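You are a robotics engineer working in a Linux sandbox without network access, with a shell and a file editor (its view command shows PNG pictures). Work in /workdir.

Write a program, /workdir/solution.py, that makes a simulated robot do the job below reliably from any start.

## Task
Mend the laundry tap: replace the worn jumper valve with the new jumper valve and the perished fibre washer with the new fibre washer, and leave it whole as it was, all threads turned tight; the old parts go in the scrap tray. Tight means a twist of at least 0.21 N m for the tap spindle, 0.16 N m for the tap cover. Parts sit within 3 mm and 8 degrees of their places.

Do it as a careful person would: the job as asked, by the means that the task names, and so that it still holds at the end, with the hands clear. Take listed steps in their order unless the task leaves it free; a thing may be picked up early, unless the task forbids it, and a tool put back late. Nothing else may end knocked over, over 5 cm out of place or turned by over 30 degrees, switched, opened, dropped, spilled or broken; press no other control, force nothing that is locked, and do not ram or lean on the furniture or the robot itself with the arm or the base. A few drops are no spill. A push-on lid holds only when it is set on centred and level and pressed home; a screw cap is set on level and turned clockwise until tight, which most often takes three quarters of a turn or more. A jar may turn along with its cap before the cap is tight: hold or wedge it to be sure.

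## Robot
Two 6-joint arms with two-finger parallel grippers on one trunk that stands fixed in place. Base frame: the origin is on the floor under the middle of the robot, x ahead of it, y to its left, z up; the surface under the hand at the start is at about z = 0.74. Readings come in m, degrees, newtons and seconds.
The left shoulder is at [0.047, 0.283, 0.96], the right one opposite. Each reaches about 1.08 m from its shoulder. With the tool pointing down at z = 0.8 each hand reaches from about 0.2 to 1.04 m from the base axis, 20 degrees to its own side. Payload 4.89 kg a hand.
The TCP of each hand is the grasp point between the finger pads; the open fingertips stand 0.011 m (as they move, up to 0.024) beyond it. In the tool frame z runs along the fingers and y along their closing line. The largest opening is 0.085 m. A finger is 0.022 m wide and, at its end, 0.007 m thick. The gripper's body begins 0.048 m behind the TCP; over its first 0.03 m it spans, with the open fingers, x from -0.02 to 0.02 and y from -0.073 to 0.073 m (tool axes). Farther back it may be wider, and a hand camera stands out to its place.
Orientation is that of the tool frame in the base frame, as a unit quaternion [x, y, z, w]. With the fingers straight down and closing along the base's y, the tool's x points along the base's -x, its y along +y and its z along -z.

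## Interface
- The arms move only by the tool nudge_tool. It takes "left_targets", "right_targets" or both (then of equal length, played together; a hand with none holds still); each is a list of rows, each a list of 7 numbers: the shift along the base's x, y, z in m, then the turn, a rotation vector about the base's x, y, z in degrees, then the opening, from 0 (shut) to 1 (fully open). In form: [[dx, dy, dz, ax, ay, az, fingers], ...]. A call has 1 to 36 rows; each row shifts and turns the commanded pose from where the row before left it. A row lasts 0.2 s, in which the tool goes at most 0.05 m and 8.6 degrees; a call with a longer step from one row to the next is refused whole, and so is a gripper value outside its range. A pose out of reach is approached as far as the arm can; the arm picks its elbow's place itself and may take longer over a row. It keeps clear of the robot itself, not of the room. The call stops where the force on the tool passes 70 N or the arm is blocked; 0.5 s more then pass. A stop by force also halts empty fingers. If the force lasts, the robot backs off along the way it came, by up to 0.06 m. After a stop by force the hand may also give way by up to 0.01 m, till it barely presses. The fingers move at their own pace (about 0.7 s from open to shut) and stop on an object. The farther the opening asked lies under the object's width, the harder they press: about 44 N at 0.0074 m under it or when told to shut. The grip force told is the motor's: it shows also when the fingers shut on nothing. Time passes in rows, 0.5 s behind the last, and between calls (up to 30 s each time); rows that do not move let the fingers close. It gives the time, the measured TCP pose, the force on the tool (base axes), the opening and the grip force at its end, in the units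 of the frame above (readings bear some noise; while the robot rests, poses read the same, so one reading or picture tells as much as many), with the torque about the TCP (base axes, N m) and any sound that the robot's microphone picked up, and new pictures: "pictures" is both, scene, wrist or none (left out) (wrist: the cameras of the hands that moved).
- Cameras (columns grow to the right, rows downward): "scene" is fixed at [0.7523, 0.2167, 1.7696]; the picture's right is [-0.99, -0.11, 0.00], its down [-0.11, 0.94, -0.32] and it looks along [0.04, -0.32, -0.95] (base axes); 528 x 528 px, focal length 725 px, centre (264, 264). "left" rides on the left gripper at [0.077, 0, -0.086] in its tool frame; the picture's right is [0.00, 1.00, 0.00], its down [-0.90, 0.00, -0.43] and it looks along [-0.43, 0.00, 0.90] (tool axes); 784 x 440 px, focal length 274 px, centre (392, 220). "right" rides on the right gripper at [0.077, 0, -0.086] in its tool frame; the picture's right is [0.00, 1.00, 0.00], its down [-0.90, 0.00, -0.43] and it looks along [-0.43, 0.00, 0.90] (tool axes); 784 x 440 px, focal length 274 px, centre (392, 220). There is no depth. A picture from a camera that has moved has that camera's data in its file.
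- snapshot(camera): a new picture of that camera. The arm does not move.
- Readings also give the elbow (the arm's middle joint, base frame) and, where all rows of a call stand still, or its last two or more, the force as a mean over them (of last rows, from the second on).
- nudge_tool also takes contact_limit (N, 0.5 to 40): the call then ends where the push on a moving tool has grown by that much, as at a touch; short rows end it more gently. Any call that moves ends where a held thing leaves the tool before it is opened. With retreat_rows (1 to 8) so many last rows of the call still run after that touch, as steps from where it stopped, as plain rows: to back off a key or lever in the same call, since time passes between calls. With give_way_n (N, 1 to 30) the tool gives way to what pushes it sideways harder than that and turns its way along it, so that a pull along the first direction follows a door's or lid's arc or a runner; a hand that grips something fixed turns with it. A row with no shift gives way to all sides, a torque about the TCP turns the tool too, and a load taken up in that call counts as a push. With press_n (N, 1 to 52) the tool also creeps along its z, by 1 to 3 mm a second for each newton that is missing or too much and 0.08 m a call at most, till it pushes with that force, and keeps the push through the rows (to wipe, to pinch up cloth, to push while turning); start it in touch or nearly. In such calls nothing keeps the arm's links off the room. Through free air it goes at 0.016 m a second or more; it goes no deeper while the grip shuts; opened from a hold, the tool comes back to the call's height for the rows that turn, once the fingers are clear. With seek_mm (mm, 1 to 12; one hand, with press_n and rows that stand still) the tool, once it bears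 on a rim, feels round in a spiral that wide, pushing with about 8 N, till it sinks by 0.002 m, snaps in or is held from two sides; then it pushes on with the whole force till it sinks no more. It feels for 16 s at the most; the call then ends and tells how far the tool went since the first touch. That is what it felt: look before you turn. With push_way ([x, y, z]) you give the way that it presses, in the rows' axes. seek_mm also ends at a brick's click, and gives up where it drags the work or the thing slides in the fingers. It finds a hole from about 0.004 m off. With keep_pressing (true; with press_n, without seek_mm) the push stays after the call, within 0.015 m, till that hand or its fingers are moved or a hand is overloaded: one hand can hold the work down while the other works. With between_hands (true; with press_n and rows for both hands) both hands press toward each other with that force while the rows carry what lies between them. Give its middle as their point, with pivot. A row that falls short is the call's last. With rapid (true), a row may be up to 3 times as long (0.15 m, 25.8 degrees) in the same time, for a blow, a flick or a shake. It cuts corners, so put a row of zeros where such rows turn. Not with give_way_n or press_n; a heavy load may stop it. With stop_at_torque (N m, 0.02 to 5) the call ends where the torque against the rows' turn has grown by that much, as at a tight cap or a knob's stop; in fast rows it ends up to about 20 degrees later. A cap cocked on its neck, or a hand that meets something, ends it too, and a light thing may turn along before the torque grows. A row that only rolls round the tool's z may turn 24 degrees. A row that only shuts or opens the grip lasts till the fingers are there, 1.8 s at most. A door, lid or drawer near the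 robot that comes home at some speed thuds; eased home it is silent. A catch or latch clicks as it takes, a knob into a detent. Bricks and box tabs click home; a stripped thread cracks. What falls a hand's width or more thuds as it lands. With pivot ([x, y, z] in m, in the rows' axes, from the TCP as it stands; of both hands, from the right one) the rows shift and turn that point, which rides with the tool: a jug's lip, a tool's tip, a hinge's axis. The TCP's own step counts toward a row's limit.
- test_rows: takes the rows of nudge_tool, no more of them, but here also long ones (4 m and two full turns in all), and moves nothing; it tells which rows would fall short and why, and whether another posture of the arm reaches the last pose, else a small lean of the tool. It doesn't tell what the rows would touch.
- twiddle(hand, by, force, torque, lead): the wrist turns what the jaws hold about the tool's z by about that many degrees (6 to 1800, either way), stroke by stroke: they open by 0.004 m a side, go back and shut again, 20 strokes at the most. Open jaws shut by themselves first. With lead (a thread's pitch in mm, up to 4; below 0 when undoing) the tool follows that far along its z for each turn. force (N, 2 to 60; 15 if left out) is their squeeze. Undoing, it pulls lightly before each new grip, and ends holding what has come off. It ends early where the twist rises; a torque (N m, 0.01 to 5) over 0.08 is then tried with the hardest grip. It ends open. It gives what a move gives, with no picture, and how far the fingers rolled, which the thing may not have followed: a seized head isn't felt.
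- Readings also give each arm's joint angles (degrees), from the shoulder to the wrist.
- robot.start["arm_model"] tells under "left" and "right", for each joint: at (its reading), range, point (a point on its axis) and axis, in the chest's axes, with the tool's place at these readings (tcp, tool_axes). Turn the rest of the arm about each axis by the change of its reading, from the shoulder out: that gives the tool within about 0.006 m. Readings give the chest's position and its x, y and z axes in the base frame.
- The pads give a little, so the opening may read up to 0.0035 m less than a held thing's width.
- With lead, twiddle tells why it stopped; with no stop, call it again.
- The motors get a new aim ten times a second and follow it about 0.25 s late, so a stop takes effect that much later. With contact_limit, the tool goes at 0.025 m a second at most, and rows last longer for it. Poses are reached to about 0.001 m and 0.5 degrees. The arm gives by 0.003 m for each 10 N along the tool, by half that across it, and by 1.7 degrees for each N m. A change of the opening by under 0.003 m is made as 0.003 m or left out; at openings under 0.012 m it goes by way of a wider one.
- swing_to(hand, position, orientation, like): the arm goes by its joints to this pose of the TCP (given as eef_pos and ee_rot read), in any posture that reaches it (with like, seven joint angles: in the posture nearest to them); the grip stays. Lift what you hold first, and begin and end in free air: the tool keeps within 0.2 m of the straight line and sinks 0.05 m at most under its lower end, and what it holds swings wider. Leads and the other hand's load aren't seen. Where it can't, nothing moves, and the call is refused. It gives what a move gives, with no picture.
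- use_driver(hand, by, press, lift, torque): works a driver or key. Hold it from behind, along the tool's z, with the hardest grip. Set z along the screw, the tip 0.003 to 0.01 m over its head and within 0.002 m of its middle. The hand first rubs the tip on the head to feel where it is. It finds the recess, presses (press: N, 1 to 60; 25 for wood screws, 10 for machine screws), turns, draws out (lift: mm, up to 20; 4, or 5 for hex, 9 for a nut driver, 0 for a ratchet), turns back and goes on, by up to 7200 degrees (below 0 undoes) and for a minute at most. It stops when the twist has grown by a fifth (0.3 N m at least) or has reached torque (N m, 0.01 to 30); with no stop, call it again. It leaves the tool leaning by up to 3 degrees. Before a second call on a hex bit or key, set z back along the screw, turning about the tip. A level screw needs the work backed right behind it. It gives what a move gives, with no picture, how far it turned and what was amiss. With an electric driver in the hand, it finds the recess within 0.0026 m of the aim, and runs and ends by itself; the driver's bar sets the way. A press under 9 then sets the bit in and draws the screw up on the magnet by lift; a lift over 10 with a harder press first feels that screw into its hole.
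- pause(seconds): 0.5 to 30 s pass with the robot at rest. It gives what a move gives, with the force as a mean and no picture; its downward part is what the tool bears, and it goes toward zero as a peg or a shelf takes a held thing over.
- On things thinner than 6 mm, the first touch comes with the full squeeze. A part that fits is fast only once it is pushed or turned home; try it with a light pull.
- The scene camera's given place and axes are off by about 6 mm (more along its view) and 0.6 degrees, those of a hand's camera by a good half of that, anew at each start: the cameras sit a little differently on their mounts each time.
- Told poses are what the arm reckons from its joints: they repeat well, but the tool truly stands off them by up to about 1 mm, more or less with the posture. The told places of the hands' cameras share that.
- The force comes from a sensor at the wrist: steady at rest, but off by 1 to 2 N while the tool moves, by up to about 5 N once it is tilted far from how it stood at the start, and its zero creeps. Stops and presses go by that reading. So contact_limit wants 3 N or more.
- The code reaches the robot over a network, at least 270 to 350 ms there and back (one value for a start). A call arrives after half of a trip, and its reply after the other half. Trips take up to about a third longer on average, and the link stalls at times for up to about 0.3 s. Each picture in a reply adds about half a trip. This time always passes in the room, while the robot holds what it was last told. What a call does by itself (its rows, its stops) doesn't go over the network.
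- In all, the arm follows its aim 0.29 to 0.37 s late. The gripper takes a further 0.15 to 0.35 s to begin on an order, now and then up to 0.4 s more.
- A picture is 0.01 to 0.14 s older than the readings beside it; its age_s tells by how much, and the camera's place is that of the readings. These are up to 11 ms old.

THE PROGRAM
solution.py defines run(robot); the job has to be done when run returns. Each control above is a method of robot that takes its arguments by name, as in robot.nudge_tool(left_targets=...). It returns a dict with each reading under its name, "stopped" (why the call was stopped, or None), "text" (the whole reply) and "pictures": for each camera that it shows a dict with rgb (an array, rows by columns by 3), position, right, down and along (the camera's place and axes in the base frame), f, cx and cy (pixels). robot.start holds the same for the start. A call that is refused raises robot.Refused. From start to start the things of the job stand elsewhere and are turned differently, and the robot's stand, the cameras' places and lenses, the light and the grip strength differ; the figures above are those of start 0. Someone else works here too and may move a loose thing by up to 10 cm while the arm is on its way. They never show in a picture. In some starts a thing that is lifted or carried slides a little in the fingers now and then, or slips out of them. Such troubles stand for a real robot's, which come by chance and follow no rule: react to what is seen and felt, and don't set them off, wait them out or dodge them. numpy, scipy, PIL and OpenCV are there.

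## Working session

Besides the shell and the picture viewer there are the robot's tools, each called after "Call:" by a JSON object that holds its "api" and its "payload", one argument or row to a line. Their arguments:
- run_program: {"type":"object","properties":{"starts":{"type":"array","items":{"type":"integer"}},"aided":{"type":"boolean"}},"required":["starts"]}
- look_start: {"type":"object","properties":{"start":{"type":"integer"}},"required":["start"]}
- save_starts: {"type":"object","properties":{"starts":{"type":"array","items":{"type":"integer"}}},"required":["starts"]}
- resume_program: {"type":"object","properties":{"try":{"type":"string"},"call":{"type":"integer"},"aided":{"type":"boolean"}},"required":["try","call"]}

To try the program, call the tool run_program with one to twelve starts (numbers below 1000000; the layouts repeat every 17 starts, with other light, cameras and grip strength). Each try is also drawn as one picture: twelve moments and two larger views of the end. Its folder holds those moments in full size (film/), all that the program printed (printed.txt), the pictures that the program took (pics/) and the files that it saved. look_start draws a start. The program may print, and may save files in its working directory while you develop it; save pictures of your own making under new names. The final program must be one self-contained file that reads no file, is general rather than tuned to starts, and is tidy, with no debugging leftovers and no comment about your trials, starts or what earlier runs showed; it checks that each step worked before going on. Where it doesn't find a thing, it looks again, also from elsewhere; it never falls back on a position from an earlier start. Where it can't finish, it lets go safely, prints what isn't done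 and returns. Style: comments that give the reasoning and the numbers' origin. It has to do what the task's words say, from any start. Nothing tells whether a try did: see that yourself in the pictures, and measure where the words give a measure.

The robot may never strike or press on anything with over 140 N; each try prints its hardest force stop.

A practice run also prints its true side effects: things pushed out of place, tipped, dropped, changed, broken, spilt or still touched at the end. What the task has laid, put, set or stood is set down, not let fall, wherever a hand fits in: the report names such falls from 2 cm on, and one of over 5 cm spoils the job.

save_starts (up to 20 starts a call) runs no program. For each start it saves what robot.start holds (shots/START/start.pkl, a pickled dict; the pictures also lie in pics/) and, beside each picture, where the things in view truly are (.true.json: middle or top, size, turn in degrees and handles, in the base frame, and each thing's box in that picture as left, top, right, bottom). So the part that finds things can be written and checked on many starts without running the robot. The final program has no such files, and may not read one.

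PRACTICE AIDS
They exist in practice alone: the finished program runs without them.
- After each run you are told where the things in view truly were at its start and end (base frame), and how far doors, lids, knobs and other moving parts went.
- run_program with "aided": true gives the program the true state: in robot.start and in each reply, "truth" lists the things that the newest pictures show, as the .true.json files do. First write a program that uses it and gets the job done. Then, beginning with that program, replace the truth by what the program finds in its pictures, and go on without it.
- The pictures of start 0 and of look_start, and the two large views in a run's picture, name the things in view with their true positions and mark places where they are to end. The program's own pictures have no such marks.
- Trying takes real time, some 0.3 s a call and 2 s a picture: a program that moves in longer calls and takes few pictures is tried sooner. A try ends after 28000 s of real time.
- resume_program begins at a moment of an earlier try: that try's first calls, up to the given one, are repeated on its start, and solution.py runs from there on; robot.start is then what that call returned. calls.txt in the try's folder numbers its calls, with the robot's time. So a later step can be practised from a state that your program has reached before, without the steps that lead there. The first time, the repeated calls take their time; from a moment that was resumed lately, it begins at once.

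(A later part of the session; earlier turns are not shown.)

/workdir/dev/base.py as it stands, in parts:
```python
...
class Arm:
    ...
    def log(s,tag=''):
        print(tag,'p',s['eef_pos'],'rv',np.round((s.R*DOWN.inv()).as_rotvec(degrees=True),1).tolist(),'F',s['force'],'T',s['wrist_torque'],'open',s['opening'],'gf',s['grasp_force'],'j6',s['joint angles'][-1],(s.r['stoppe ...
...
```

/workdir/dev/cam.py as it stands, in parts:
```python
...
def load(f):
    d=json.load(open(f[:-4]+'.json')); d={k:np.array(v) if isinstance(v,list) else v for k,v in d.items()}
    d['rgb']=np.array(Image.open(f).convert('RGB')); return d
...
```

```bash
cd /workdir; head -8 runs/018_start3/printed.txt
```

```text
0.03 [ 5.7 -6.  28.9] ([0.0, -0.3, 0.3], [-0.1, 0.0]) [0.0, -0.1, 0.2]
0.03 [  4.8 -24.5  16.6] ([-0.3, -0.4, 0.4], [0.0, 0.0]) [-0.3, -0.1, 0.2]
0.03 [ 22.2  16.2 -12. ] ([-1.1, 0.7, 0.6], [-0.2, 0.0]) [-0.2, 0.3, 0.3]
0.03 [-26.9 -13.2   0.9] ([-0.6, 0.1, 0.3], [0.0, -0.1]) [-0.5, 0.5, 0.3]
0.03 [-26.4  -2.5 -14.1] ([-0.6, 0.7, 0.8], [-0.1, -0.1]) [-0.3, 0.8, 0.7]
0.005 [-3.8 -2.8 -1.6] ([-0.6, 0.4, 0.6], [-0.1, 0.0]) [-0.6, 0.5, 0.6]
0.005 [ 1.8  4.6 -0.6] ([-0.5, 0.6, 0.2], [-0.1, 0.0]) [-0.5, 0.6, 0.3]
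0.005 [ 4.4 -2.1  1.1] ([-0.7, 0.3, 0.2], [-0.1, 0.0]) [-0.7, 0.3, 0.4]
```

```bash
cd /workdir; python3 -c "
import json,pickle,os,numpy as np
L={}
for i in sorted(int(x) for x in os.listdir('shots')):
    for c in ['scene','right','left']:
        for t in json.load(open(f'shots/{i}/pics/000_{c}.true.json'))['things']: L.setdefault(i%17,{}).setdefault(t['name'],t)
pickle.dump(L,open('dev/layouts.pkl','wb'))
for i in range(17):
    T=L[i]; tap=np.array(T['tap button']['centre'][:2]); print(i,tap[1],end=' ')
    for n in ['jumper valve','scrap tray','tap leaflet','towel basket']:
        t=T.get(n)
        if t: print('|',n[:7],np.round(np.array(t['centre'][:2])-tap,3),t['yaw'],end='')
    print()
"
cat > dev/e13.py <<'EOF'
def run(robot):
    A=Arm(robot,'right'); A.log(); print(robot.pause(seconds=1)['right_mean force'])
EOF
cat dev/base.py dev/e13.py > solution.py
```

```text
0 -0.068 | jumper  [-0.121 -0.128] -31.0| scrap t [-0.227 -0.132] 76.0
1 -0.118 | jumper  [-0.215  0.082] -142.0| scrap t [-0.257 -0.096] 98.0| tap lea [-0.026 -0.343] 179.0| towel b [-0.455 -0.01 ] -180.0
2 -0.168 | jumper  [-0.06  -0.097] -115.0| scrap t [-0.261 -0.057] 163.0| tap lea [-0.072 -0.359] 163.0| towel b [-0.455 -0.01 ] -180.0
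3 -0.118 | jumper  [-0.17  -0.032] -98.0| scrap t [-0.262 -0.08 ] 180.0| tap lea [-0.092 -0.311] 177.0
4 -0.168 | jumper  [ 0.022 -0.093] 52.0| scrap t [-0.121 -0.138] 92.0| tap lea [-0.126 -0.381] 162.0| towel b [-0.455 -0.01 ] -180.0
5 -0.118 | jumper  [-0.154 -0.013] -4.0| scrap t [-0.175 -0.128] 117.0| tap lea [ 0.005 -0.325] 176.0
6 -0.168 | jumper  [ 0.025 -0.092] -13.0| scrap t [-0.217 -0.1  ] 31.0| tap lea [-0.011 -0.344] 172.0| towel b [-0.455 -0.01 ] -180.0
7 -0.218 | jumper  [-0.253 -0.081] -126.0| scrap t [-0.166 -0.022] -7.0| tap lea [-0.041 -0.379] -166.0| towel b [-0.455 -0.01 ] -180.0
8 -0.118 | jumper  [-0.046 -0.125] -109.0| scrap t [-0.207 -0.113] 91.0| tap lea [-0.065 -0.377] -166.0| towel b [-0.455 -0.01 ] -180.0
9 -0.168 | jumper  [-0.132 -0.201] -163.0| scrap t [-0.262 -0.08 ] 180.0| tap lea [ 0.03  -0.347] -169.0| towel b [-0.455 -0.01 ] -180.0
10 -0.168 | jumper  [-0.135 -0.096] 49.0| scrap t [-0.262 -0.08 ] 180.0| tap lea [-0.117 -0.358] -178.0| towel b [-0.455 -0.01 ] -180.0
11 -0.118 | jumper  [-0.254  0.107] -72.0| tap lea [-0.106 -0.311] 172.0
12 -0.118 | jumper  [-0.062 -0.08 ] -165.0| scrap t [-0.248 -0.065] -169.0| tap lea [-0.101 -0.337] 171.0| towel b [-0.455 -0.01 ] -180.0
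13 -0.118 | jumper  [-0.156 -0.151] 139.0| scrap t [-0.162  0.011] -89.0| tap lea [-0.124 -0.349] -178.0| towel b [-0.455 -0.01 ] -180.0
14 -0.118 | jumper  [-0.199  0.006] -74.0| scrap t [-0.178 -0.134] 81.0| tap lea [-0.064 -0.355] -175.0| towel b [-0.455 -0.01 ] -180.0
15 -0.168 | jumper  [-0.339  0.006] 99.0| scrap t [-0.228 -0.132] 89.0| tap lea [-0.035 -0.347] -180.0| towel b [-0.455 -0.01 ] -180.0
16 -0.118 | jumper  [-0.174 -0.013] -80.0| scrap t [-0.256 -0.124] -153.0| tap lea [ 0.093 -0.282] -180.0| towel b [-0.455 -0.01 ] -180.0
```

Call:
{"api": "resume_program", "payload": {
  "try": "012_start3",
  "call": 316
}}

```text
start 3: the program ran to its end; ended at 468 s after 1 calls; force stops 0; side effects: tap spindle is still touched; picture: runs/019_start3/film.png
truly, at the start (base frame, m): jumper valve middle [0.65, -0.15, 0.767], turned -98.0 degrees; fibre washer middle [0.555, -0.068, 0.76], turned -180.0 degrees; cross handle middle [0.82, -0.118, 0.875], turned -180.0 degrees; tap spindle middle [0.82, -0.118, 0.858], turned -180.0 degrees; tap cover middle [0.82, -0.118, 0.838], turned 180.0 degrees; tap button middle [0.82, -0.118, 0.891], turned -180.0 degrees; tap scrap top [0.558, -0.198, 0.753], turned 180.0 degrees; tap leaflet middle [0.728, -0.429, 0.873], turned 177.0 degrees; scrap tray middle [0.558, -0.198, 0.76], turned 180.0 degrees
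truly, at the end (base frame, m): jumper valve middle [0.651, -0.15, 0.767], turned -98.0 degrees; fibre washer middle [0.556, -0.068, 0.76], turned -180.0 degrees; cross handle middle [0.7, -0.24, 0.759], turned 180.0 degrees; tap spindle middle [0.825, -0.118, 0.947], turned -150.0 degrees; tap cover middle [0.802, -0.235, 0.772], turned -109.0 degrees; tap button middle [0.701, -0.039, 0.755], turned -156.0 degrees; perished fibre washer middle [0.825, -0.118, 0.917], turned -108.0 degrees; tap scrap top [0.559, -0.198, 0.753], turned -180.0 degrees; tap body middle [0.831, -0.1, 0.876], turned -108.0 degrees; tap board middle [0.821, -0.143, 0.753], turned -180.0 degrees; scrap tray middle [0.559, -0.198, 0.76], turned -180.0 degrees; tap leaflet middle [0.728, -0.429, 0.873], turned 177.0 degrees
 p [0.8212, -0.1179, 0.9497] rv [0.2, 0.1, -0.1] F [0.1, 0.6, -26.7] T [-0.21, 0.19, -0.01] open 0.0284 gf 39.2 j6 12.3 
[0.03, 0.69, -26.65]
```

```bash
cd /workdir; ls dev runs; cat dev/base.py | wc -l; cat runs/017_start3/printed.txt | tail -3
```

```text
dev:
base.py
cam.py
e1.py
e10.py
e11.py
e12.py
e13.py
e2.py
e3.py
e4.py
e5.py
e6.py
e7.py
e8.py
e9.py
layouts.pkl
mont.py

runs:
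002_start1
004_start3
005_start3
006_start3
007_start3
008_start3
009_start3
010_start3
011_start3
012_start3
013_start3
014_start3
015_start3
016_start3
017_start3
018_start3
019_start3
63
0.9161 [-2.7, -1.3, 21.5] []
    cross handle [0.821, -0.118, 0.875] [0.058, 0.058, 0.02] 179.0 0 [0.865, 0.885]
    tap button [0.822, -0.118, 0.893] [0.018, 0.018, 0.012] -146.0 0 [0.887, 0.899]
```

```bash
cd /workdir; cat > dev/p1.py <<'EOF'
"""Aided prototype: mechanics only, true places from the aid."""
import numpy as np, json
from scipy.spatial.transform import Rotation as Rot
DOWN = Rot.from_quat([0,1,0,0]); UP=np.array([0,0,1.0])
def down(yaw=0.0): return Rot.from_euler('z',yaw,degrees=True)*DOWN
def tip_beyond(w): return float(np.interp(w,[0,.018,.029,.038,.052,.058,.07,.085],[.0243,.024,.0235,.0225,.0205,.019,.016,.011]))
class Fail(Exception): pass
class Hand:
    def __init__(s,robot,side):
        s.robot,s.side,s.reply=robot,side,robot.start; s.width=0.085; s.yaw=0.0
    def __getitem__(s,k): return s.reply[s.side+'_'+k]
    @property
    def p(s): return np.array(s['eef_pos'])
    @property
    def R(s): return Rot.from_quat(s['ee_rot'])
    def myaw(s):
        x=s.R.apply([-1,0,0]); return np.degrees(np.arctan2(x[1],x[0]))
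    def log(s,tag=''):
        ex=[l for l in s.reply['text'].split('\n') if not l.startswith(('left','right','chest','time','stopped','pictures'))]
        print('%6.1f'%s.reply['time_s'],tag,s['eef_pos'],'yaw %.1f'%s.myaw(),'F',s['force'],'Tz',s['wrist_torque'][2],'w',s['opening'],s['grasp_force'],(s.reply['stopped'] or '')[:90],ex or '')
    def row(s,d=(0,0,0),turn=0.0): return [*map(float,d),0.0,0.0,float(turn),float(np.clip(s.width/0.085,0,1))]
    def send(s,rows,**kw):
        while rows:
            s.reply=s.robot.nudge_tool(**{s.side+'_targets':rows[:36]},**kw)
            s.yaw+=sum(r[5] for r in rows[:36]); rows=rows[36:]
            if s.reply['stopped']:
                s.yaw=s.myaw(); return False
        return True
    def path(s,*stops,step=0.045,**kw):
        p,yaw,rows=s.p,s.yaw,[]
        for q,y in stops:
            q=np.array(q,float); y=yaw if y is None else y
            n=int(max(1,np.ceil(np.linalg.norm(q-p)/step),np.ceil(abs(y-yaw)/23.5)))
            rows+=[s.row((q-p)/n,(y-yaw)/n)]*n; p,yaw=q,y
        return s.send(rows+[s.row()],**kw)
    def trim(s,q,tol=0.0004,n=3):
        for _ in range(n):
            e=np.array(q)-s.p
            if np.linalg.norm(e[:2])<tol and abs(e[2])<0.0008: break
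            s.send([s.row(e)])
    def jaws(s,w): s.width=w; s.send([s.row()])
    def touch(s,depth,limit=4,step=0.004):
        n=int(np.ceil(depth/step)); return not s.send([s.row(-UP*depth/n)]*n,contact_limit=limit)
    def seek(s,press,mm=3):
        s.send([s.row()],press_n=press,seek_mm=mm); s.log('seek')
PARTS={ # foot above mat, height, width, tcp above foot
 'tap button':(0.136,0.012,0.018,0.0255),'cross handle':(0.116,0.020,0.058,0.021),'tap cover':(0.066,0.046,0.052,0.035),
 'tap spindle':(0.075,0.068,0.029,0.0355),'worn jumper valve':(0.066,0.036,0.0064,0.0445),'jumper valve':(0.066,0.036,0.0064,0.0445),
 'perished fibre washer':(0.0807,0.003,0.038,0.018),'fibre washer':(0.0807,0.003,0.038,0.018)}
class Job:
    def __init__(s,robot):
        s.robot=robot; s.h=Hand(robot,'right'); s.T={}; s.take(robot.start); s.n=0; s.z0=0.749; s.high=s.z0+0.19; s.rec=[]
    def take(s,r):
        for t in r['truth']:
            o=s.T.get(t['name'])
            if o and 'centre' in t and t['name']!=getattr(s,'held',None) and np.linalg.norm(np.array(o['centre'])-t['centre'])>0.006: print('   MOVED',t['name'],o['centre'],'->',t['centre'],t.get('tilt'),'t',r['time_s'])
            s.T[t['name']]=t
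    def look(s,tag,cam='right'):
        r=s.robot.snapshot(camera=cam); s.take(r); p=r['pictures'][cam]
        s.rec.append(dict(tag=tag,pic=p,truth=r['truth'],p=s.h.p,R=s.h['ee_rot'],w=s.h['opening'],t=r['time_s'])); return r
    def xy(s,n): return np.array(s.T[n]['centre'][:2])
    def at(s,xy,z): return np.array([xy[0],xy[1],z])
    def travel(s,xy,z,yaw):
        h=s.h; top=max(s.high,z)
        ok=h.path((s.at(h.p,max(top,h.p[2])),None),(s.at(xy,top),yaw),(s.at(xy,z),yaw))
        if not ok: h.log('TRAVEL STOP')
        return ok
    def inhand(s,name,tag):
        s.look(tag+' '+name); t=s.T[name]; d=np.array(t['centre'])-s.h.p; d[2]+=PARTS[name][3]-PARTS[name][1]/2
        d=down(s.h.yaw).inv().apply(d)*1000
        bad=np.abs(d).max()>1.7 or t['tilt']>2
        print('      ',tag,name,np.round(d,1),'tilt',t['tilt'],'SLID' if bad else '')
        if s.h['grasp_force']<10 or s.h['opening']<PARTS[name][2]-0.004 or np.abs(d).max()>25:
            s.h.log('LOST'); s.robot.pause(seconds=2); s.look('lost '+name); s.look('lost '+name,'scene'); print('   LOST',s.T[name]); return False
        return True
    def spot(s,name):
        tap=s.tap; best=None; r=max(PARTS[name][2]/2,0.017)
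        obs=[(s.xy('jumper valve'),0.012),(s.xy('fibre washer'),0.02)]+[(p,q) for p,q in s.parked]
        tr=s.T['scrap tray']; a=np.radians(tr['yaw']); u=np.array([np.cos(a),np.sin(a)]); v=np.array([-u[1],u[0]])
        for dx in np.arange(-0.30,0.05,0.01):
            for dy in np.arange(-0.11,0.08,0.01):
                p=tap+[dx,dy]; q=p-tr['centre'][:2]
                c=[np.linalg.norm(p-o)-ro-r for o,ro in obs]
                c.append(np.hypot(max(abs(q@u)-0.045,0),max(abs(q@v)-0.06,0))-r)
                c.append(np.hypot(max(abs(dx)-0.075,0),max(abs(dy)-0.055,0))-r+0.01)
                c.append(np.hypot(dx,dy)-0.08)
                sc=min(min(c),0.035)-0.02*np.hypot(dx,2*(dy+0.01))
                if best is None or sc>best[0]: best=(sc,p)
        s.parked.append((best[1],r)); print('   spot',name,np.round(best[1]-tap,3),round(best[0],3)); return best[1]
    def park(s,name,xy,floor=None,yaw=0,extra=0.0):
        h=s.h; foot,H,w,g=PARTS[name]; floor=floor or s.z0
        h.path((s.at(h.p,s.high),None)); 
        if not s.inhand(name,'lifted'): return False
        s.travel(xy,floor+max(g,tip_beyond(w))+0.008+extra,yaw)
        if not s.inhand(name,'arrived'): return False
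        h.touch(0.016+extra); h.log('set '+name)
        h.width=w+0.012; h.send([h.row()]); h.path((s.at(h.p,floor+H+0.024+0.012),None)); s.held=None; s.T.pop(name); s.look('parked '+name); print('      ',s.T.get(name))
        return True
    def fetch(s,name):
        h=s.h; foot,H,w,g=PARTS[name]; h.width=w+0.02
        for k in range(4):
            xy=s.xy(name); z=s.T[name]['foot_top_z'][0]; yaw=0
            if name=='tap spindle': yaw=(s.T[name]['yaw']-90+30)%60-30
            if name=='cross handle': yaw=(s.T[name]['yaw']+45)%90-45
            s.travel(xy,z+H+0.024+0.015,yaw); s.look('hover '+name)
            if np.linalg.norm(s.xy(name)-xy)<0.004: break
        if s.T[name]['tilt']>10: raise Fail('lying '+name)
        if 'washer' in name and z<s.z0+0.006: g=0.023
        q=s.at(s.xy(name),z+g); h.path((q,None),step=0.02); h.trim(q); h.jaws(0); h.log('got '+name); s.held=name
        h.path((s.at(h.p,s.high),None))
        return s.inhand(name,'lifted')
    def grip_at_tap(s,name,yaw,lift=0.0):
        h=s.h; foot,H,w,g=PARTS[name]; h.width=w+0.016
        s.travel(s.tap,s.z0+foot+H+0.024+0.012,0); s.look('tap before '+name)
        s.tap=s.xy('tap body')-[0.019,0] if 'tap body' in s.T and 0 else s.tap
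        q=s.at(s.tap,s.z0+foot+g+lift); h.path((s.at(q,h.p[2]),yaw),(q,yaw),step=0.025); h.trim(q); h.jaws(0); h.log('grip '+name); s.held=name
    def undo(s,name):
        h=s.h; foot,H,w,g=PARTS[name]; s.grip_at_tap(name,-150)
        for k in range(8):
            z=h.p[2]
            first=[h.row(turn=8)]*3 if k==0 else [h.row(turn=24)]
            h.send(first+[h.row(UP*(0.002 if i==0 else 0)+UP*0.0015*23/360,23) for i in range(12)]); h.log('undo %d'%k)
            if h['force'][2]>-3.0 and k>0:
                z1=h.p[2]; h.send([h.row(UP*0.003)]); h.log('pull')
                if h['force'][2]>-3.0 and h.p[2]>z1+0.002: return
            q=s.at(s.tap,h.p[2]); h.width=w+(0.012 if 'spindle' in name else 0.008)
            h.send([h.row(),h.row(-UP*0.002)]+[h.row(turn=(-150-h.yaw)/13)]*13); h.trim(q); h.jaws(0)
        raise Fail('undo')
    def screw(s,name):
        h=s.h; foot,H,w,g=PARTS[name]; yaw0=h.yaw
        for k in range(9):
            h.width=w+(0.012 if 'spindle' in name else 0.008)
            z=s.z0+foot+g+0.006-k*0.00125 if k<5 else h.p[2]
            q=s.at(s.tap,z)
            n=int(np.ceil(abs(yaw0-h.yaw)/23.5))
            h.send([h.row()]+[h.row((q-h.p)/max(n,1),(yaw0-h.yaw)/max(n,1))]*max(n,1)); h.trim(q); h.jaws(0); h.log('regrip')
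            d=23.08 if k<4 else 12; n=int(round(300/d))
            h.send([h.row(-UP*((0.003 if k==0 else 0.001) if i==0 else 0)-UP*0.0015*d/360,-d) for i in range(n)],stop_at_torque=0.15); h.log('screw %d'%k)
            if h.reply['stopped']: break
        tr=[]
        for i in range(30):
            h.send([h.row(turn=-(2.5 if 'cover' in name else 1.5))]); tr.append((round(h.myaw(),1),h['wrist_torque'][2]))
            if h['wrist_torque'][2]>0.45: break
        print('   tighten',tr); h.log('tight'); h.jaws(w+0.014); h.path((s.at(h.p,s.z0+0.143+0.036),None),(s.at(h.p,s.z0+0.143+0.036),0)); s.look('after '+name); print('      ',s.T[name],s.T.get('tap body')); s.held=None
    def put(s,name,entry,yaw=0):
        h=s.h; foot,H,w,g=PARTS[name]
        q=s.at(s.tap,s.z0+entry+g+0.004); s.travel(s.tap,q[2],yaw); h.trim(q)
        if not s.inhand(name,'arrived'): return None
        goal=s.z0+foot+g+(0.006 if name in('tap spindle','tap cover') else 0)
        for k in range(3):
            h.touch(h.p[2]-goal+0.004); h.log('in %.4f'%(h.p[2]-goal))
            if h.p[2]-goal<(0.003 if name!='jumper valve' else 0.011) or 'washer' in name or 'button' in name: break
            h.seek(8)
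            if h.p[2]-goal<0.003: break
        return h.p[2]-goal
    def run(s):
        h=s.h; L=Hand(s.robot,'left'); s.parked=[]
        s.look('start','scene')
        L.path(([0.45,0.36,1.15],None)); h.reply=L.reply; s.look('clear','scene')
        s.tap=s.xy('tap button')
        h.path((s.at(h.p,max(h.p[2],1.07)),None),(s.at(s.tap+[-0.17,-0.02],1.07),None),(s.at(s.tap+[-0.17,-0.02],1.0),None)); s.look('survey')
        h.path((s.at(s.tap+[-0.02,-0.02],1.0),None)); s.look('survey')
        h.width=0.05
        for yaw,dz in [(0,0.04),(-150,0.04),(-75,0.07),(75,0.07),(150,0.04)]:
            off=down(yaw).apply([-0.03 if dz>0.05 else 0,0,0])
            h.path((s.at(s.tap+off[:2],0.897+dz),yaw)); s.look('calib')
        h.width=0; h.path((s.at(s.tap,0.897+0.034),0)); h.touch(0.02); h.log('touch button')
        h.path((h.p+UP*0.012,None))
        s.grip_at_tap('tap button',0)
        fs=[]; z=h.p[2]
        for i in range(12):
            h.send([h.row(UP*(0.003 if i==0 else 0.001))]); fs.append((round((h.p[2]-z)*1000,1),h['force'][2]))
            if h.p[2]>z+0.003: break
        print('   pull',fs)
        if h['force'][2]<-8: raise Fail('tap lifts')
        def keep(name,xy,**kw):
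            for k in range(3):
                if s.park(name,xy,**kw): return
                h.width=0.05; h.path((s.at(h.p,s.high+0.03),None)); s.held=None; s.look('lost '+name)
                if 'worn' not in name and 'perished' not in name: return
                if not s.fetch(name): continue
        keep('tap button',s.spot('tap button'))
        s.grip_at_tap('cross handle',0); keep('cross handle',s.spot('cross handle'))
        s.undo('tap cover'); keep('tap cover',s.spot('tap cover'))
        s.undo('tap spindle'); keep('tap spindle',s.spot('tap spindle'))
        def tray(k):
            t=s.T['scrap tray']; a=np.radians(t['yaw']+90); return s.xy('scrap tray')+k*np.array([np.cos(a),np.sin(a)])
        s.grip_at_tap('worn jumper valve',0); keep('worn jumper valve',tray(0.032),floor=s.z0+0.004)
        s.grip_at_tap('perished fibre washer',0); keep('perished fibre washer',tray(-0.018),floor=s.z0+0.004,yaw=(s.T['scrap tray']['yaw']+180)%180-90)
        def fit(name,entry,yaw=0):
            for k in range(3):
                if not s.fetch(name): s.held=None; continue
                y=yaw
                if name=='tap spindle' or name=='tap cover': y=150
                r=s.put(name,entry,y)
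                if r is not None: return r
                s.held=None
            raise Fail('fit '+name)
        def leave(name,top):
            h.jaws(PARTS[name][2]+0.012); h.path((s.at(h.p,s.z0+top+0.036),None)); s.look('after '+name); s.held=None; print('      ',s.T[name])
        fit('jumper valve',0.083); leave('jumper valve',0.102)
        fit('fibre washer',0.102); z=s.z0+0.0807+0.018
        for yaw in (90,0):
            h.width=0.047; h.send([h.row()]); h.path((s.at(s.tap,z),yaw)); h.trim(s.at(s.tap,z),0.0003); h.jaws(0.0385); h.log('centre')
        leave('fibre washer',0.102)
        fit('tap spindle',0.102); s.screw('tap spindle')
        fit('tap cover',0.143); s.screw('tap cover')
        fit('cross handle',0.143); leave('cross handle',0.143)
        fit('tap button',0.143); h.seek(12)
        fs=[]
        for i in range(12):
            h.send([h.row(-UP*0.002)]); fs.append((h.p[2],h['force'][2]))
            if h['force'][2]>42 or 'click' in h.reply['text']: break
        print('   press',fs); h.log()
        h.send([h.row(UP*0.008)]); leave('tap button',0.148)
        h.width=0; h.send([h.row()]); h.touch(0.02); h.log('touch button'); h.path((h.p+UP*0.05,None))
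def run(robot):
    j=Job(robot)
    try: j.run(); print('DONE')
    except Fail as e: print('FAIL',e)
    finally:
        import pickle; pickle.dump(j.rec,open('rec.pkl','wb'))
EOF
cp dev/p1.py solution.py
```

```text
(no output)
```

Call:
{"api": "run_program", "payload": {
  "starts": [100,101,102,103,104,105],
  "aided": true
}}

```text
start 100: the program crashed; ended at 1 s after 1 calls; force stops 0; side effects: none; picture: runs/020_start100/film.png
truly, at the start (base frame, m): jumper valve middle [0.481, -0.162, 0.757], turned 99.0 degrees; fibre washer middle [0.555, -0.118, 0.76], turned -180.0 degrees; cross handle middle [0.82, -0.168, 0.875], turned -180.0 degrees; tap cover middle [0.82, -0.168, 0.838], turned 180.0 degrees; tap button middle [0.82, -0.168, 0.891], turned -180.0 degrees; tap scrap top [0.592, -0.3, 0.753], turned 89.0 degrees; scrap tray middle [0.592, -0.3, 0.76], turned 89.0 degrees; tap leaflet middle [0.785, -0.515, 0.873], turned -180.0 degrees; apricot towel middle [0.364, -0.17, 0.759], its own corners [[0.454, -0.084, 0.747], [0.27, -0.088, 0.747], [0.283, -0.265, 0.792], [0.456, -0.272, 0.747]], 30% lying open; towel basket middle [0.365, -0.178, 0.757], turned -180.0 degrees
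truly, at the end (base frame, m): jumper valve middle [0.481, -0.162, 0.757], turned 99.0 degrees; fibre washer middle [0.555, -0.118, 0.76], turned -180.0 degrees; cross handle middle [0.82, -0.168, 0.875], turned -180.0 degrees; tap cover middle [0.82, -0.168, 0.838], turned 180.0 degrees; tap button middle [0.82, -0.168, 0.891], turned -180.0 degrees; tap scrap top [0.592, -0.3, 0.753], turned 89.0 degrees; scrap tray middle [0.592, -0.3, 0.76], turned 89.0 degrees; tap leaflet middle [0.785, -0.515, 0.873], turned -180.0 degrees; apricot towel middle [0.364, -0.17, 0.759], its own corners [[0.454, -0.084, 0.747], [0.27, -0.088, 0.747], [0.283, -0.265, 0.792], [0.456, -0.272, 0.747]], 30% lying open; towel basket middle [0.365, -0.178, 0.757], turned -180.0 degrees
Traceback (most recent call last):
  File "solution.py", line 219, in run
    try: j.run(); print('DONE')
         ~~~~~^^
  File "solution.py", line 158, in run
    s.look('start','scene')
    ~~~~~~^^^^^^^^^^^^^^^^^
  File "solution.py", line 60, in look
    s.rec.append(dict(tag=tag,pic=p,truth=r['truth'],p=s.h.p,R=s.h['ee_rot'],w=s.h['opening'],t=r['time_s'])); return r
                                                                                                ~^^^^^^^^^^
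KeyError: 'time_s'

start 101: the program crashed; ended at 1 s after 1 calls; force stops 0; side effects: none; picture: runs/020_start101/film.png
truly, at the start (base frame, m): jumper valve middle [0.646, -0.131, 0.767], turned -80.0 degrees; fibre washer middle [0.555, -0.068, 0.76], turned -180.0 degrees; cross handle middle [0.82, -0.118, 0.875], turned -180.0 degrees; tap spindle middle [0.82, -0.118, 0.858], turned -180.0 degrees; tap cover middle [0.82, -0.118, 0.838], turned 180.0 degrees; tap button middle [0.82, -0.118, 0.891], turned -180.0 degrees; tap scrap top [0.564, -0.242, 0.753], turned -153.0 degrees; tap leaflet middle [0.913, -0.4, 0.873], turned -180.0 degrees; scrap tray middle [0.564, -0.242, 0.76], turned -153.0 degrees
truly, at the end (base frame, m): jumper valve middle [0.646, -0.131, 0.767], turned -80.0 degrees; fibre washer middle [0.555, -0.068, 0.76], turned -180.0 degrees; cross handle middle [0.82, -0.118, 0.875], turned -180.0 degrees; tap spindle middle [0.82, -0.118, 0.858], turned -180.0 degrees; tap cover middle [0.82, -0.118, 0.838], turned 180.0 degrees; tap button middle [0.82, -0.118, 0.891], turned -180.0 degrees; tap scrap top [0.564, -0.242, 0.753], turned -153.0 degrees; tap leaflet middle [0.913, -0.4, 0.873], turned -180.0 degrees; scrap tray middle [0.564, -0.242, 0.76], turned -153.0 degrees
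Traceback (most recent call last):
  File "solution.py", line 219, in run
    try: j.run(); print('DONE')
         ~~~~~^^
  File "solution.py", line 158, in run
    s.look('start','scene')
    ~~~~~~^^^^^^^^^^^^^^^^^
  File "solution.py", line 60, in look
    s.rec.append(dict(tag=tag,pic=p,truth=r['truth'],p=s.h.p,R=s.h['ee_rot'],w=s.h['opening'],t=r['time_s'])); return r
                                                                                                ~^^^^^^^^^^
KeyError: 'time_s'

start 102: the program crashed; ended at 1 s after 1 calls; force stops 0; side effects: none; picture: runs/020_start102/film.png
truly, at the start (base frame, m): jumper valve middle [0.699, -0.196, 0.767], turned -31.0 degrees; fibre washer middle [0.555, -0.018, 0.76], turned -180.0 degrees; cross handle middle [0.82, -0.068, 0.875], turned -180.0 degrees; tap cover middle [0.82, -0.068, 0.838], turned 180.0 degrees; tap button middle [0.82, -0.068, 0.891], turned -180.0 degrees; tap scrap top [0.593, -0.2, 0.753], turned 76.0 degrees; scrap tray middle [0.593, -0.2, 0.76], turned 76.0 degrees; tap leaflet middle [0.903, -0.37, 0.873], turned 174.0 degrees
truly, at the end (base frame, m): jumper valve middle [0.699, -0.196, 0.767], turned -31.0 degrees; fibre washer middle [0.555, -0.018, 0.76], turned -180.0 degrees; cross handle middle [0.82, -0.068, 0.875], turned -180.0 degrees; tap cover middle [0.82, -0.068, 0.838], turned 180.0 degrees; tap button middle [0.82, -0.068, 0.891], turned -180.0 degrees; tap scrap top [0.593, -0.2, 0.753], turned 76.0 degrees; scrap tray middle [0.593, -0.2, 0.76], turned 76.0 degrees; tap leaflet middle [0.903, -0.37, 0.873], turned 174.0 degrees
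Traceback (most recent call last):
  File "solution.py", line 219, in run
    try: j.run(); print('DONE')
         ~~~~~^^
  File "solution.py", line 158, in run
    s.look('start','scene')
    ~~~~~~^^^^^^^^^^^^^^^^^
  File "solution.py", line 60, in look
    s.rec.append(dict(tag=tag,pic=p,truth=r['truth'],p=s.h.p,R=s.h['ee_rot'],w=s.h['opening'],t=r['time_s'])); return r
                                                                                                ~^^^^^^^^^^
KeyError: 'time_s'

start 103: the program crashed; ended at 0 s after 1 calls; force stops 0; side effects: none; picture: runs/020_start103/film.png
truly, at the start (base frame, m): jumper valve middle [0.605, -0.036, 0.767], turned -142.0 degrees; fibre washer middle [0.555, -0.068, 0.76], turned -180.0 degrees; cross handle middle [0.82, -0.118, 0.875], turned -180.0 degrees; tap spindle middle [0.82, -0.118, 0.858], turned -180.0 degrees; tap cover middle [0.82, -0.118, 0.838], turned 180.0 degrees; tap button middle [0.82, -0.118, 0.891], turned -180.0 degrees; tap scrap top [0.563, -0.214, 0.753], turned 98.0 degrees; tap leaflet middle [0.794, -0.461, 0.873], turned 179.0 degrees; scrap tray middle [0.563, -0.214, 0.76], turned 98.0 degrees; apricot towel middle [0.364, -0.12, 0.759], its own corners [[0.454, -0.034, 0.747], [0.271, -0.038, 0.747], [0.283, -0.215, 0.792], [0.456, -0.222, 0.747]], 30% lying open; tap body middle [0.839, -0.118, 0.79], turned 180.0 degrees
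truly, at the end (base frame, m): jumper valve middle [0.605, -0.036, 0.767], turned -142.0 degrees; fibre washer middle [0.555, -0.068, 0.76], turned -180.0 degrees; cross handle middle [0.82, -0.118, 0.875], turned -180.0 degrees; tap spindle middle [0.82, -0.118, 0.858], turned -180.0 degrees; tap cover middle [0.82, -0.118, 0.838], turned 180.0 degrees; tap button middle [0.82, -0.118, 0.891], turned -180.0 degrees; tap scrap top [0.563, -0.214, 0.753], turned 98.0 degrees; tap leaflet middle [0.794, -0.461, 0.873], turned 179.0 degrees; scrap tray middle [0.563, -0.214, 0.76], turned 98.0 degrees; apricot towel middle [0.364, -0.12, 0.759], its own corners [[0.454, -0.034, 0.747], [0.271, -0.038, 0.747], [0.283, -0.215, 0.792], [0.456, -0.222, 0.747]], 30% lying open; tap body middle [0.839, -0.118, 0.79], turned 180.0 degrees
Traceback (most recent call last):
  File "solution.py", line 219, in run
    try: j.run(); print('DONE')
         ~~~~~^^
  File "solution.py", line 158, in run
    s.look('start','scene')
    ~~~~~~^^^^^^^^^^^^^^^^^
  File "solution.py", line 60, in look
    s.rec.append(dict(tag=tag,pic=p,truth=r['truth'],p=s.h.p,R=s.h['ee_rot'],w=s.h['opening'],t=r['time_s'])); return r
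                                                                                                ~^^^^^^^^^^
KeyError: 'time_s'

start 104: the program crashed; ended at 1 s after 1 calls; force stops 0; side effects: none; picture: runs/020_start104/film.png
truly, at the start (base frame, m): jumper valve middle [0.76, -0.265, 0.767], turned -115.0 degrees; fibre washer middle [0.555, -0.118, 0.76], turned -180.0 degrees; cross handle middle [0.82, -0.168, 0.875], turned -180.0 degrees; tap spindle middle [0.82, -0.168, 0.858], turned -180.0 degrees; tap cover middle [0.82, -0.168, 0.838], turned 180.0 degrees; tap button middle [0.82, -0.168, 0.891], turned -180.0 degrees; tap scrap top [0.559, -0.225, 0.753], turned 163.0 degrees; tap leaflet middle [0.748, -0.527, 0.873], turned 163.0 degrees; scrap tray middle [0.559, -0.225, 0.76], turned 163.0 degrees
truly, at the end (base frame, m): jumper valve middle [0.76, -0.265, 0.767], turned -115.0 degrees; fibre washer middle [0.555, -0.118, 0.76], turned -180.0 degrees; cross handle middle [0.82, -0.168, 0.875], turned -180.0 degrees; tap spindle middle [0.82, -0.168, 0.858], turned -180.0 degrees; tap cover middle [0.82, -0.168, 0.838], turned 180.0 degrees; tap button middle [0.82, -0.168, 0.891], turned -180.0 degrees; tap scrap top [0.559, -0.225, 0.753], turned 163.0 degrees; tap leaflet middle [0.748, -0.527, 0.873], turned 163.0 degrees; scrap tray middle [0.559, -0.225, 0.76], turned 163.0 degrees
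Traceback (most recent call last):
  File "solution.py", line 219, in run
    try: j.run(); print('DONE')
         ~~~~~^^
  File "solution.py", line 158, in run
    s.look('start','scene')
    ~~~~~~^^^^^^^^^^^^^^^^^
  File "solution.py", line 60, in look
    s.rec.append(dict(tag=tag,pic=p,truth=r['truth'],p=s.h.p,R=s.h['ee_rot'],w=s.h['opening'],t=r['time_s'])); return r
                                                                                                ~^^^^^^^^^^
KeyError: 'time_s'

start 105: the program crashed; ended at 1 s after 1 calls; force stops 0; side effects: none; picture: runs/020_start105/film.png
truly, at the start (base frame, m): jumper valve middle [0.65, -0.15, 0.767], turned -98.0 degrees; fibre washer middle [0.555, -0.068, 0.76], turned -180.0 degrees; cross handle middle [0.82, -0.118, 0.875], turned -180.0 degrees; tap spindle middle [0.82, -0.118, 0.858], turned -180.0 degrees; tap cover middle [0.82, -0.118, 0.838], turned 180.0 degrees; tap button middle [0.82, -0.118, 0.891], turned -180.0 degrees; tap scrap top [0.558, -0.198, 0.753], turned 180.0 degrees; tap leaflet middle [0.728, -0.429, 0.873], turned 177.0 degrees; apricot towel middle [0.364, -0.12, 0.759], its own corners [[0.454, -0.034, 0.747], [0.271, -0.038, 0.747], [0.283, -0.215, 0.792], [0.456, -0.222, 0.747]], 30% lying open; scrap tray middle [0.558, -0.198, 0.76], turned 180.0 degrees
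truly, at the end (base frame, m): jumper valve middle [0.65, -0.15, 0.767], turned -98.0 degrees; fibre washer middle [0.555, -0.068, 0.76], turned -180.0 degrees; cross handle middle [0.82, -0.118, 0.875], turned -180.0 degrees; tap spindle middle [0.82, -0.118, 0.858], turned -180.0 degrees; tap cover middle [0.82, -0.118, 0.838], turned 180.0 degrees; tap button middle [0.82, -0.118, 0.891], turned -180.0 degrees; tap scrap top [0.558, -0.198, 0.753], turned 180.0 degrees; tap leaflet middle [0.728, -0.429, 0.873], turned 177.0 degrees; apricot towel middle [0.364, -0.12, 0.759], its own corners [[0.454, -0.034, 0.747], [0.271, -0.038, 0.747], [0.283, -0.215, 0.792], [0.456, -0.222, 0.747]], 30% lying open; scrap tray middle [0.558, -0.198, 0.76], turned 180.0 degrees
Traceback (most recent call last):
  File "solution.py", line 219, in run
    try: j.run(); print('DONE')
         ~~~~~^^
  File "solution.py", line 158, in run
    s.look('start','scene')
    ~~~~~~^^^^^^^^^^^^^^^^^
  File "solution.py", line 60, in look
    s.rec.append(dict(tag=tag,pic=p,truth=r['truth'],p=s.h.p,R=s.h['ee_rot'],w=s.h['opening'],t=r['time_s'])); return r
                                                                                                ~^^^^^^^^^^
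KeyError: 'time_s'
```

```bash
cd /workdir; ls runs | tail -6; for d in runs/02[0-5]_start10?; do echo $d; grep -E 'MOVED|SLID|LOST|FAIL|DONE|STOP|pull \[|press|tighten|Trace|Error' $d/printed.txt | cut -c1-330; done
```

```text
020_start100
020_start101
020_start102
020_start103
020_start104
020_start105
runs/020_start100
Traceback (most recent call last):
KeyError: 'time_s'
runs/020_start101
Traceback (most recent call last):
KeyError: 'time_s'
runs/020_start102
Traceback (most recent call last):
KeyError: 'time_s'
runs/020_start103
Traceback (most recent call last):
KeyError: 'time_s'
runs/020_start104
Traceback (most recent call last):
KeyError: 'time_s'
runs/020_start105
Traceback (most recent call last):
KeyError: 'time_s'
```

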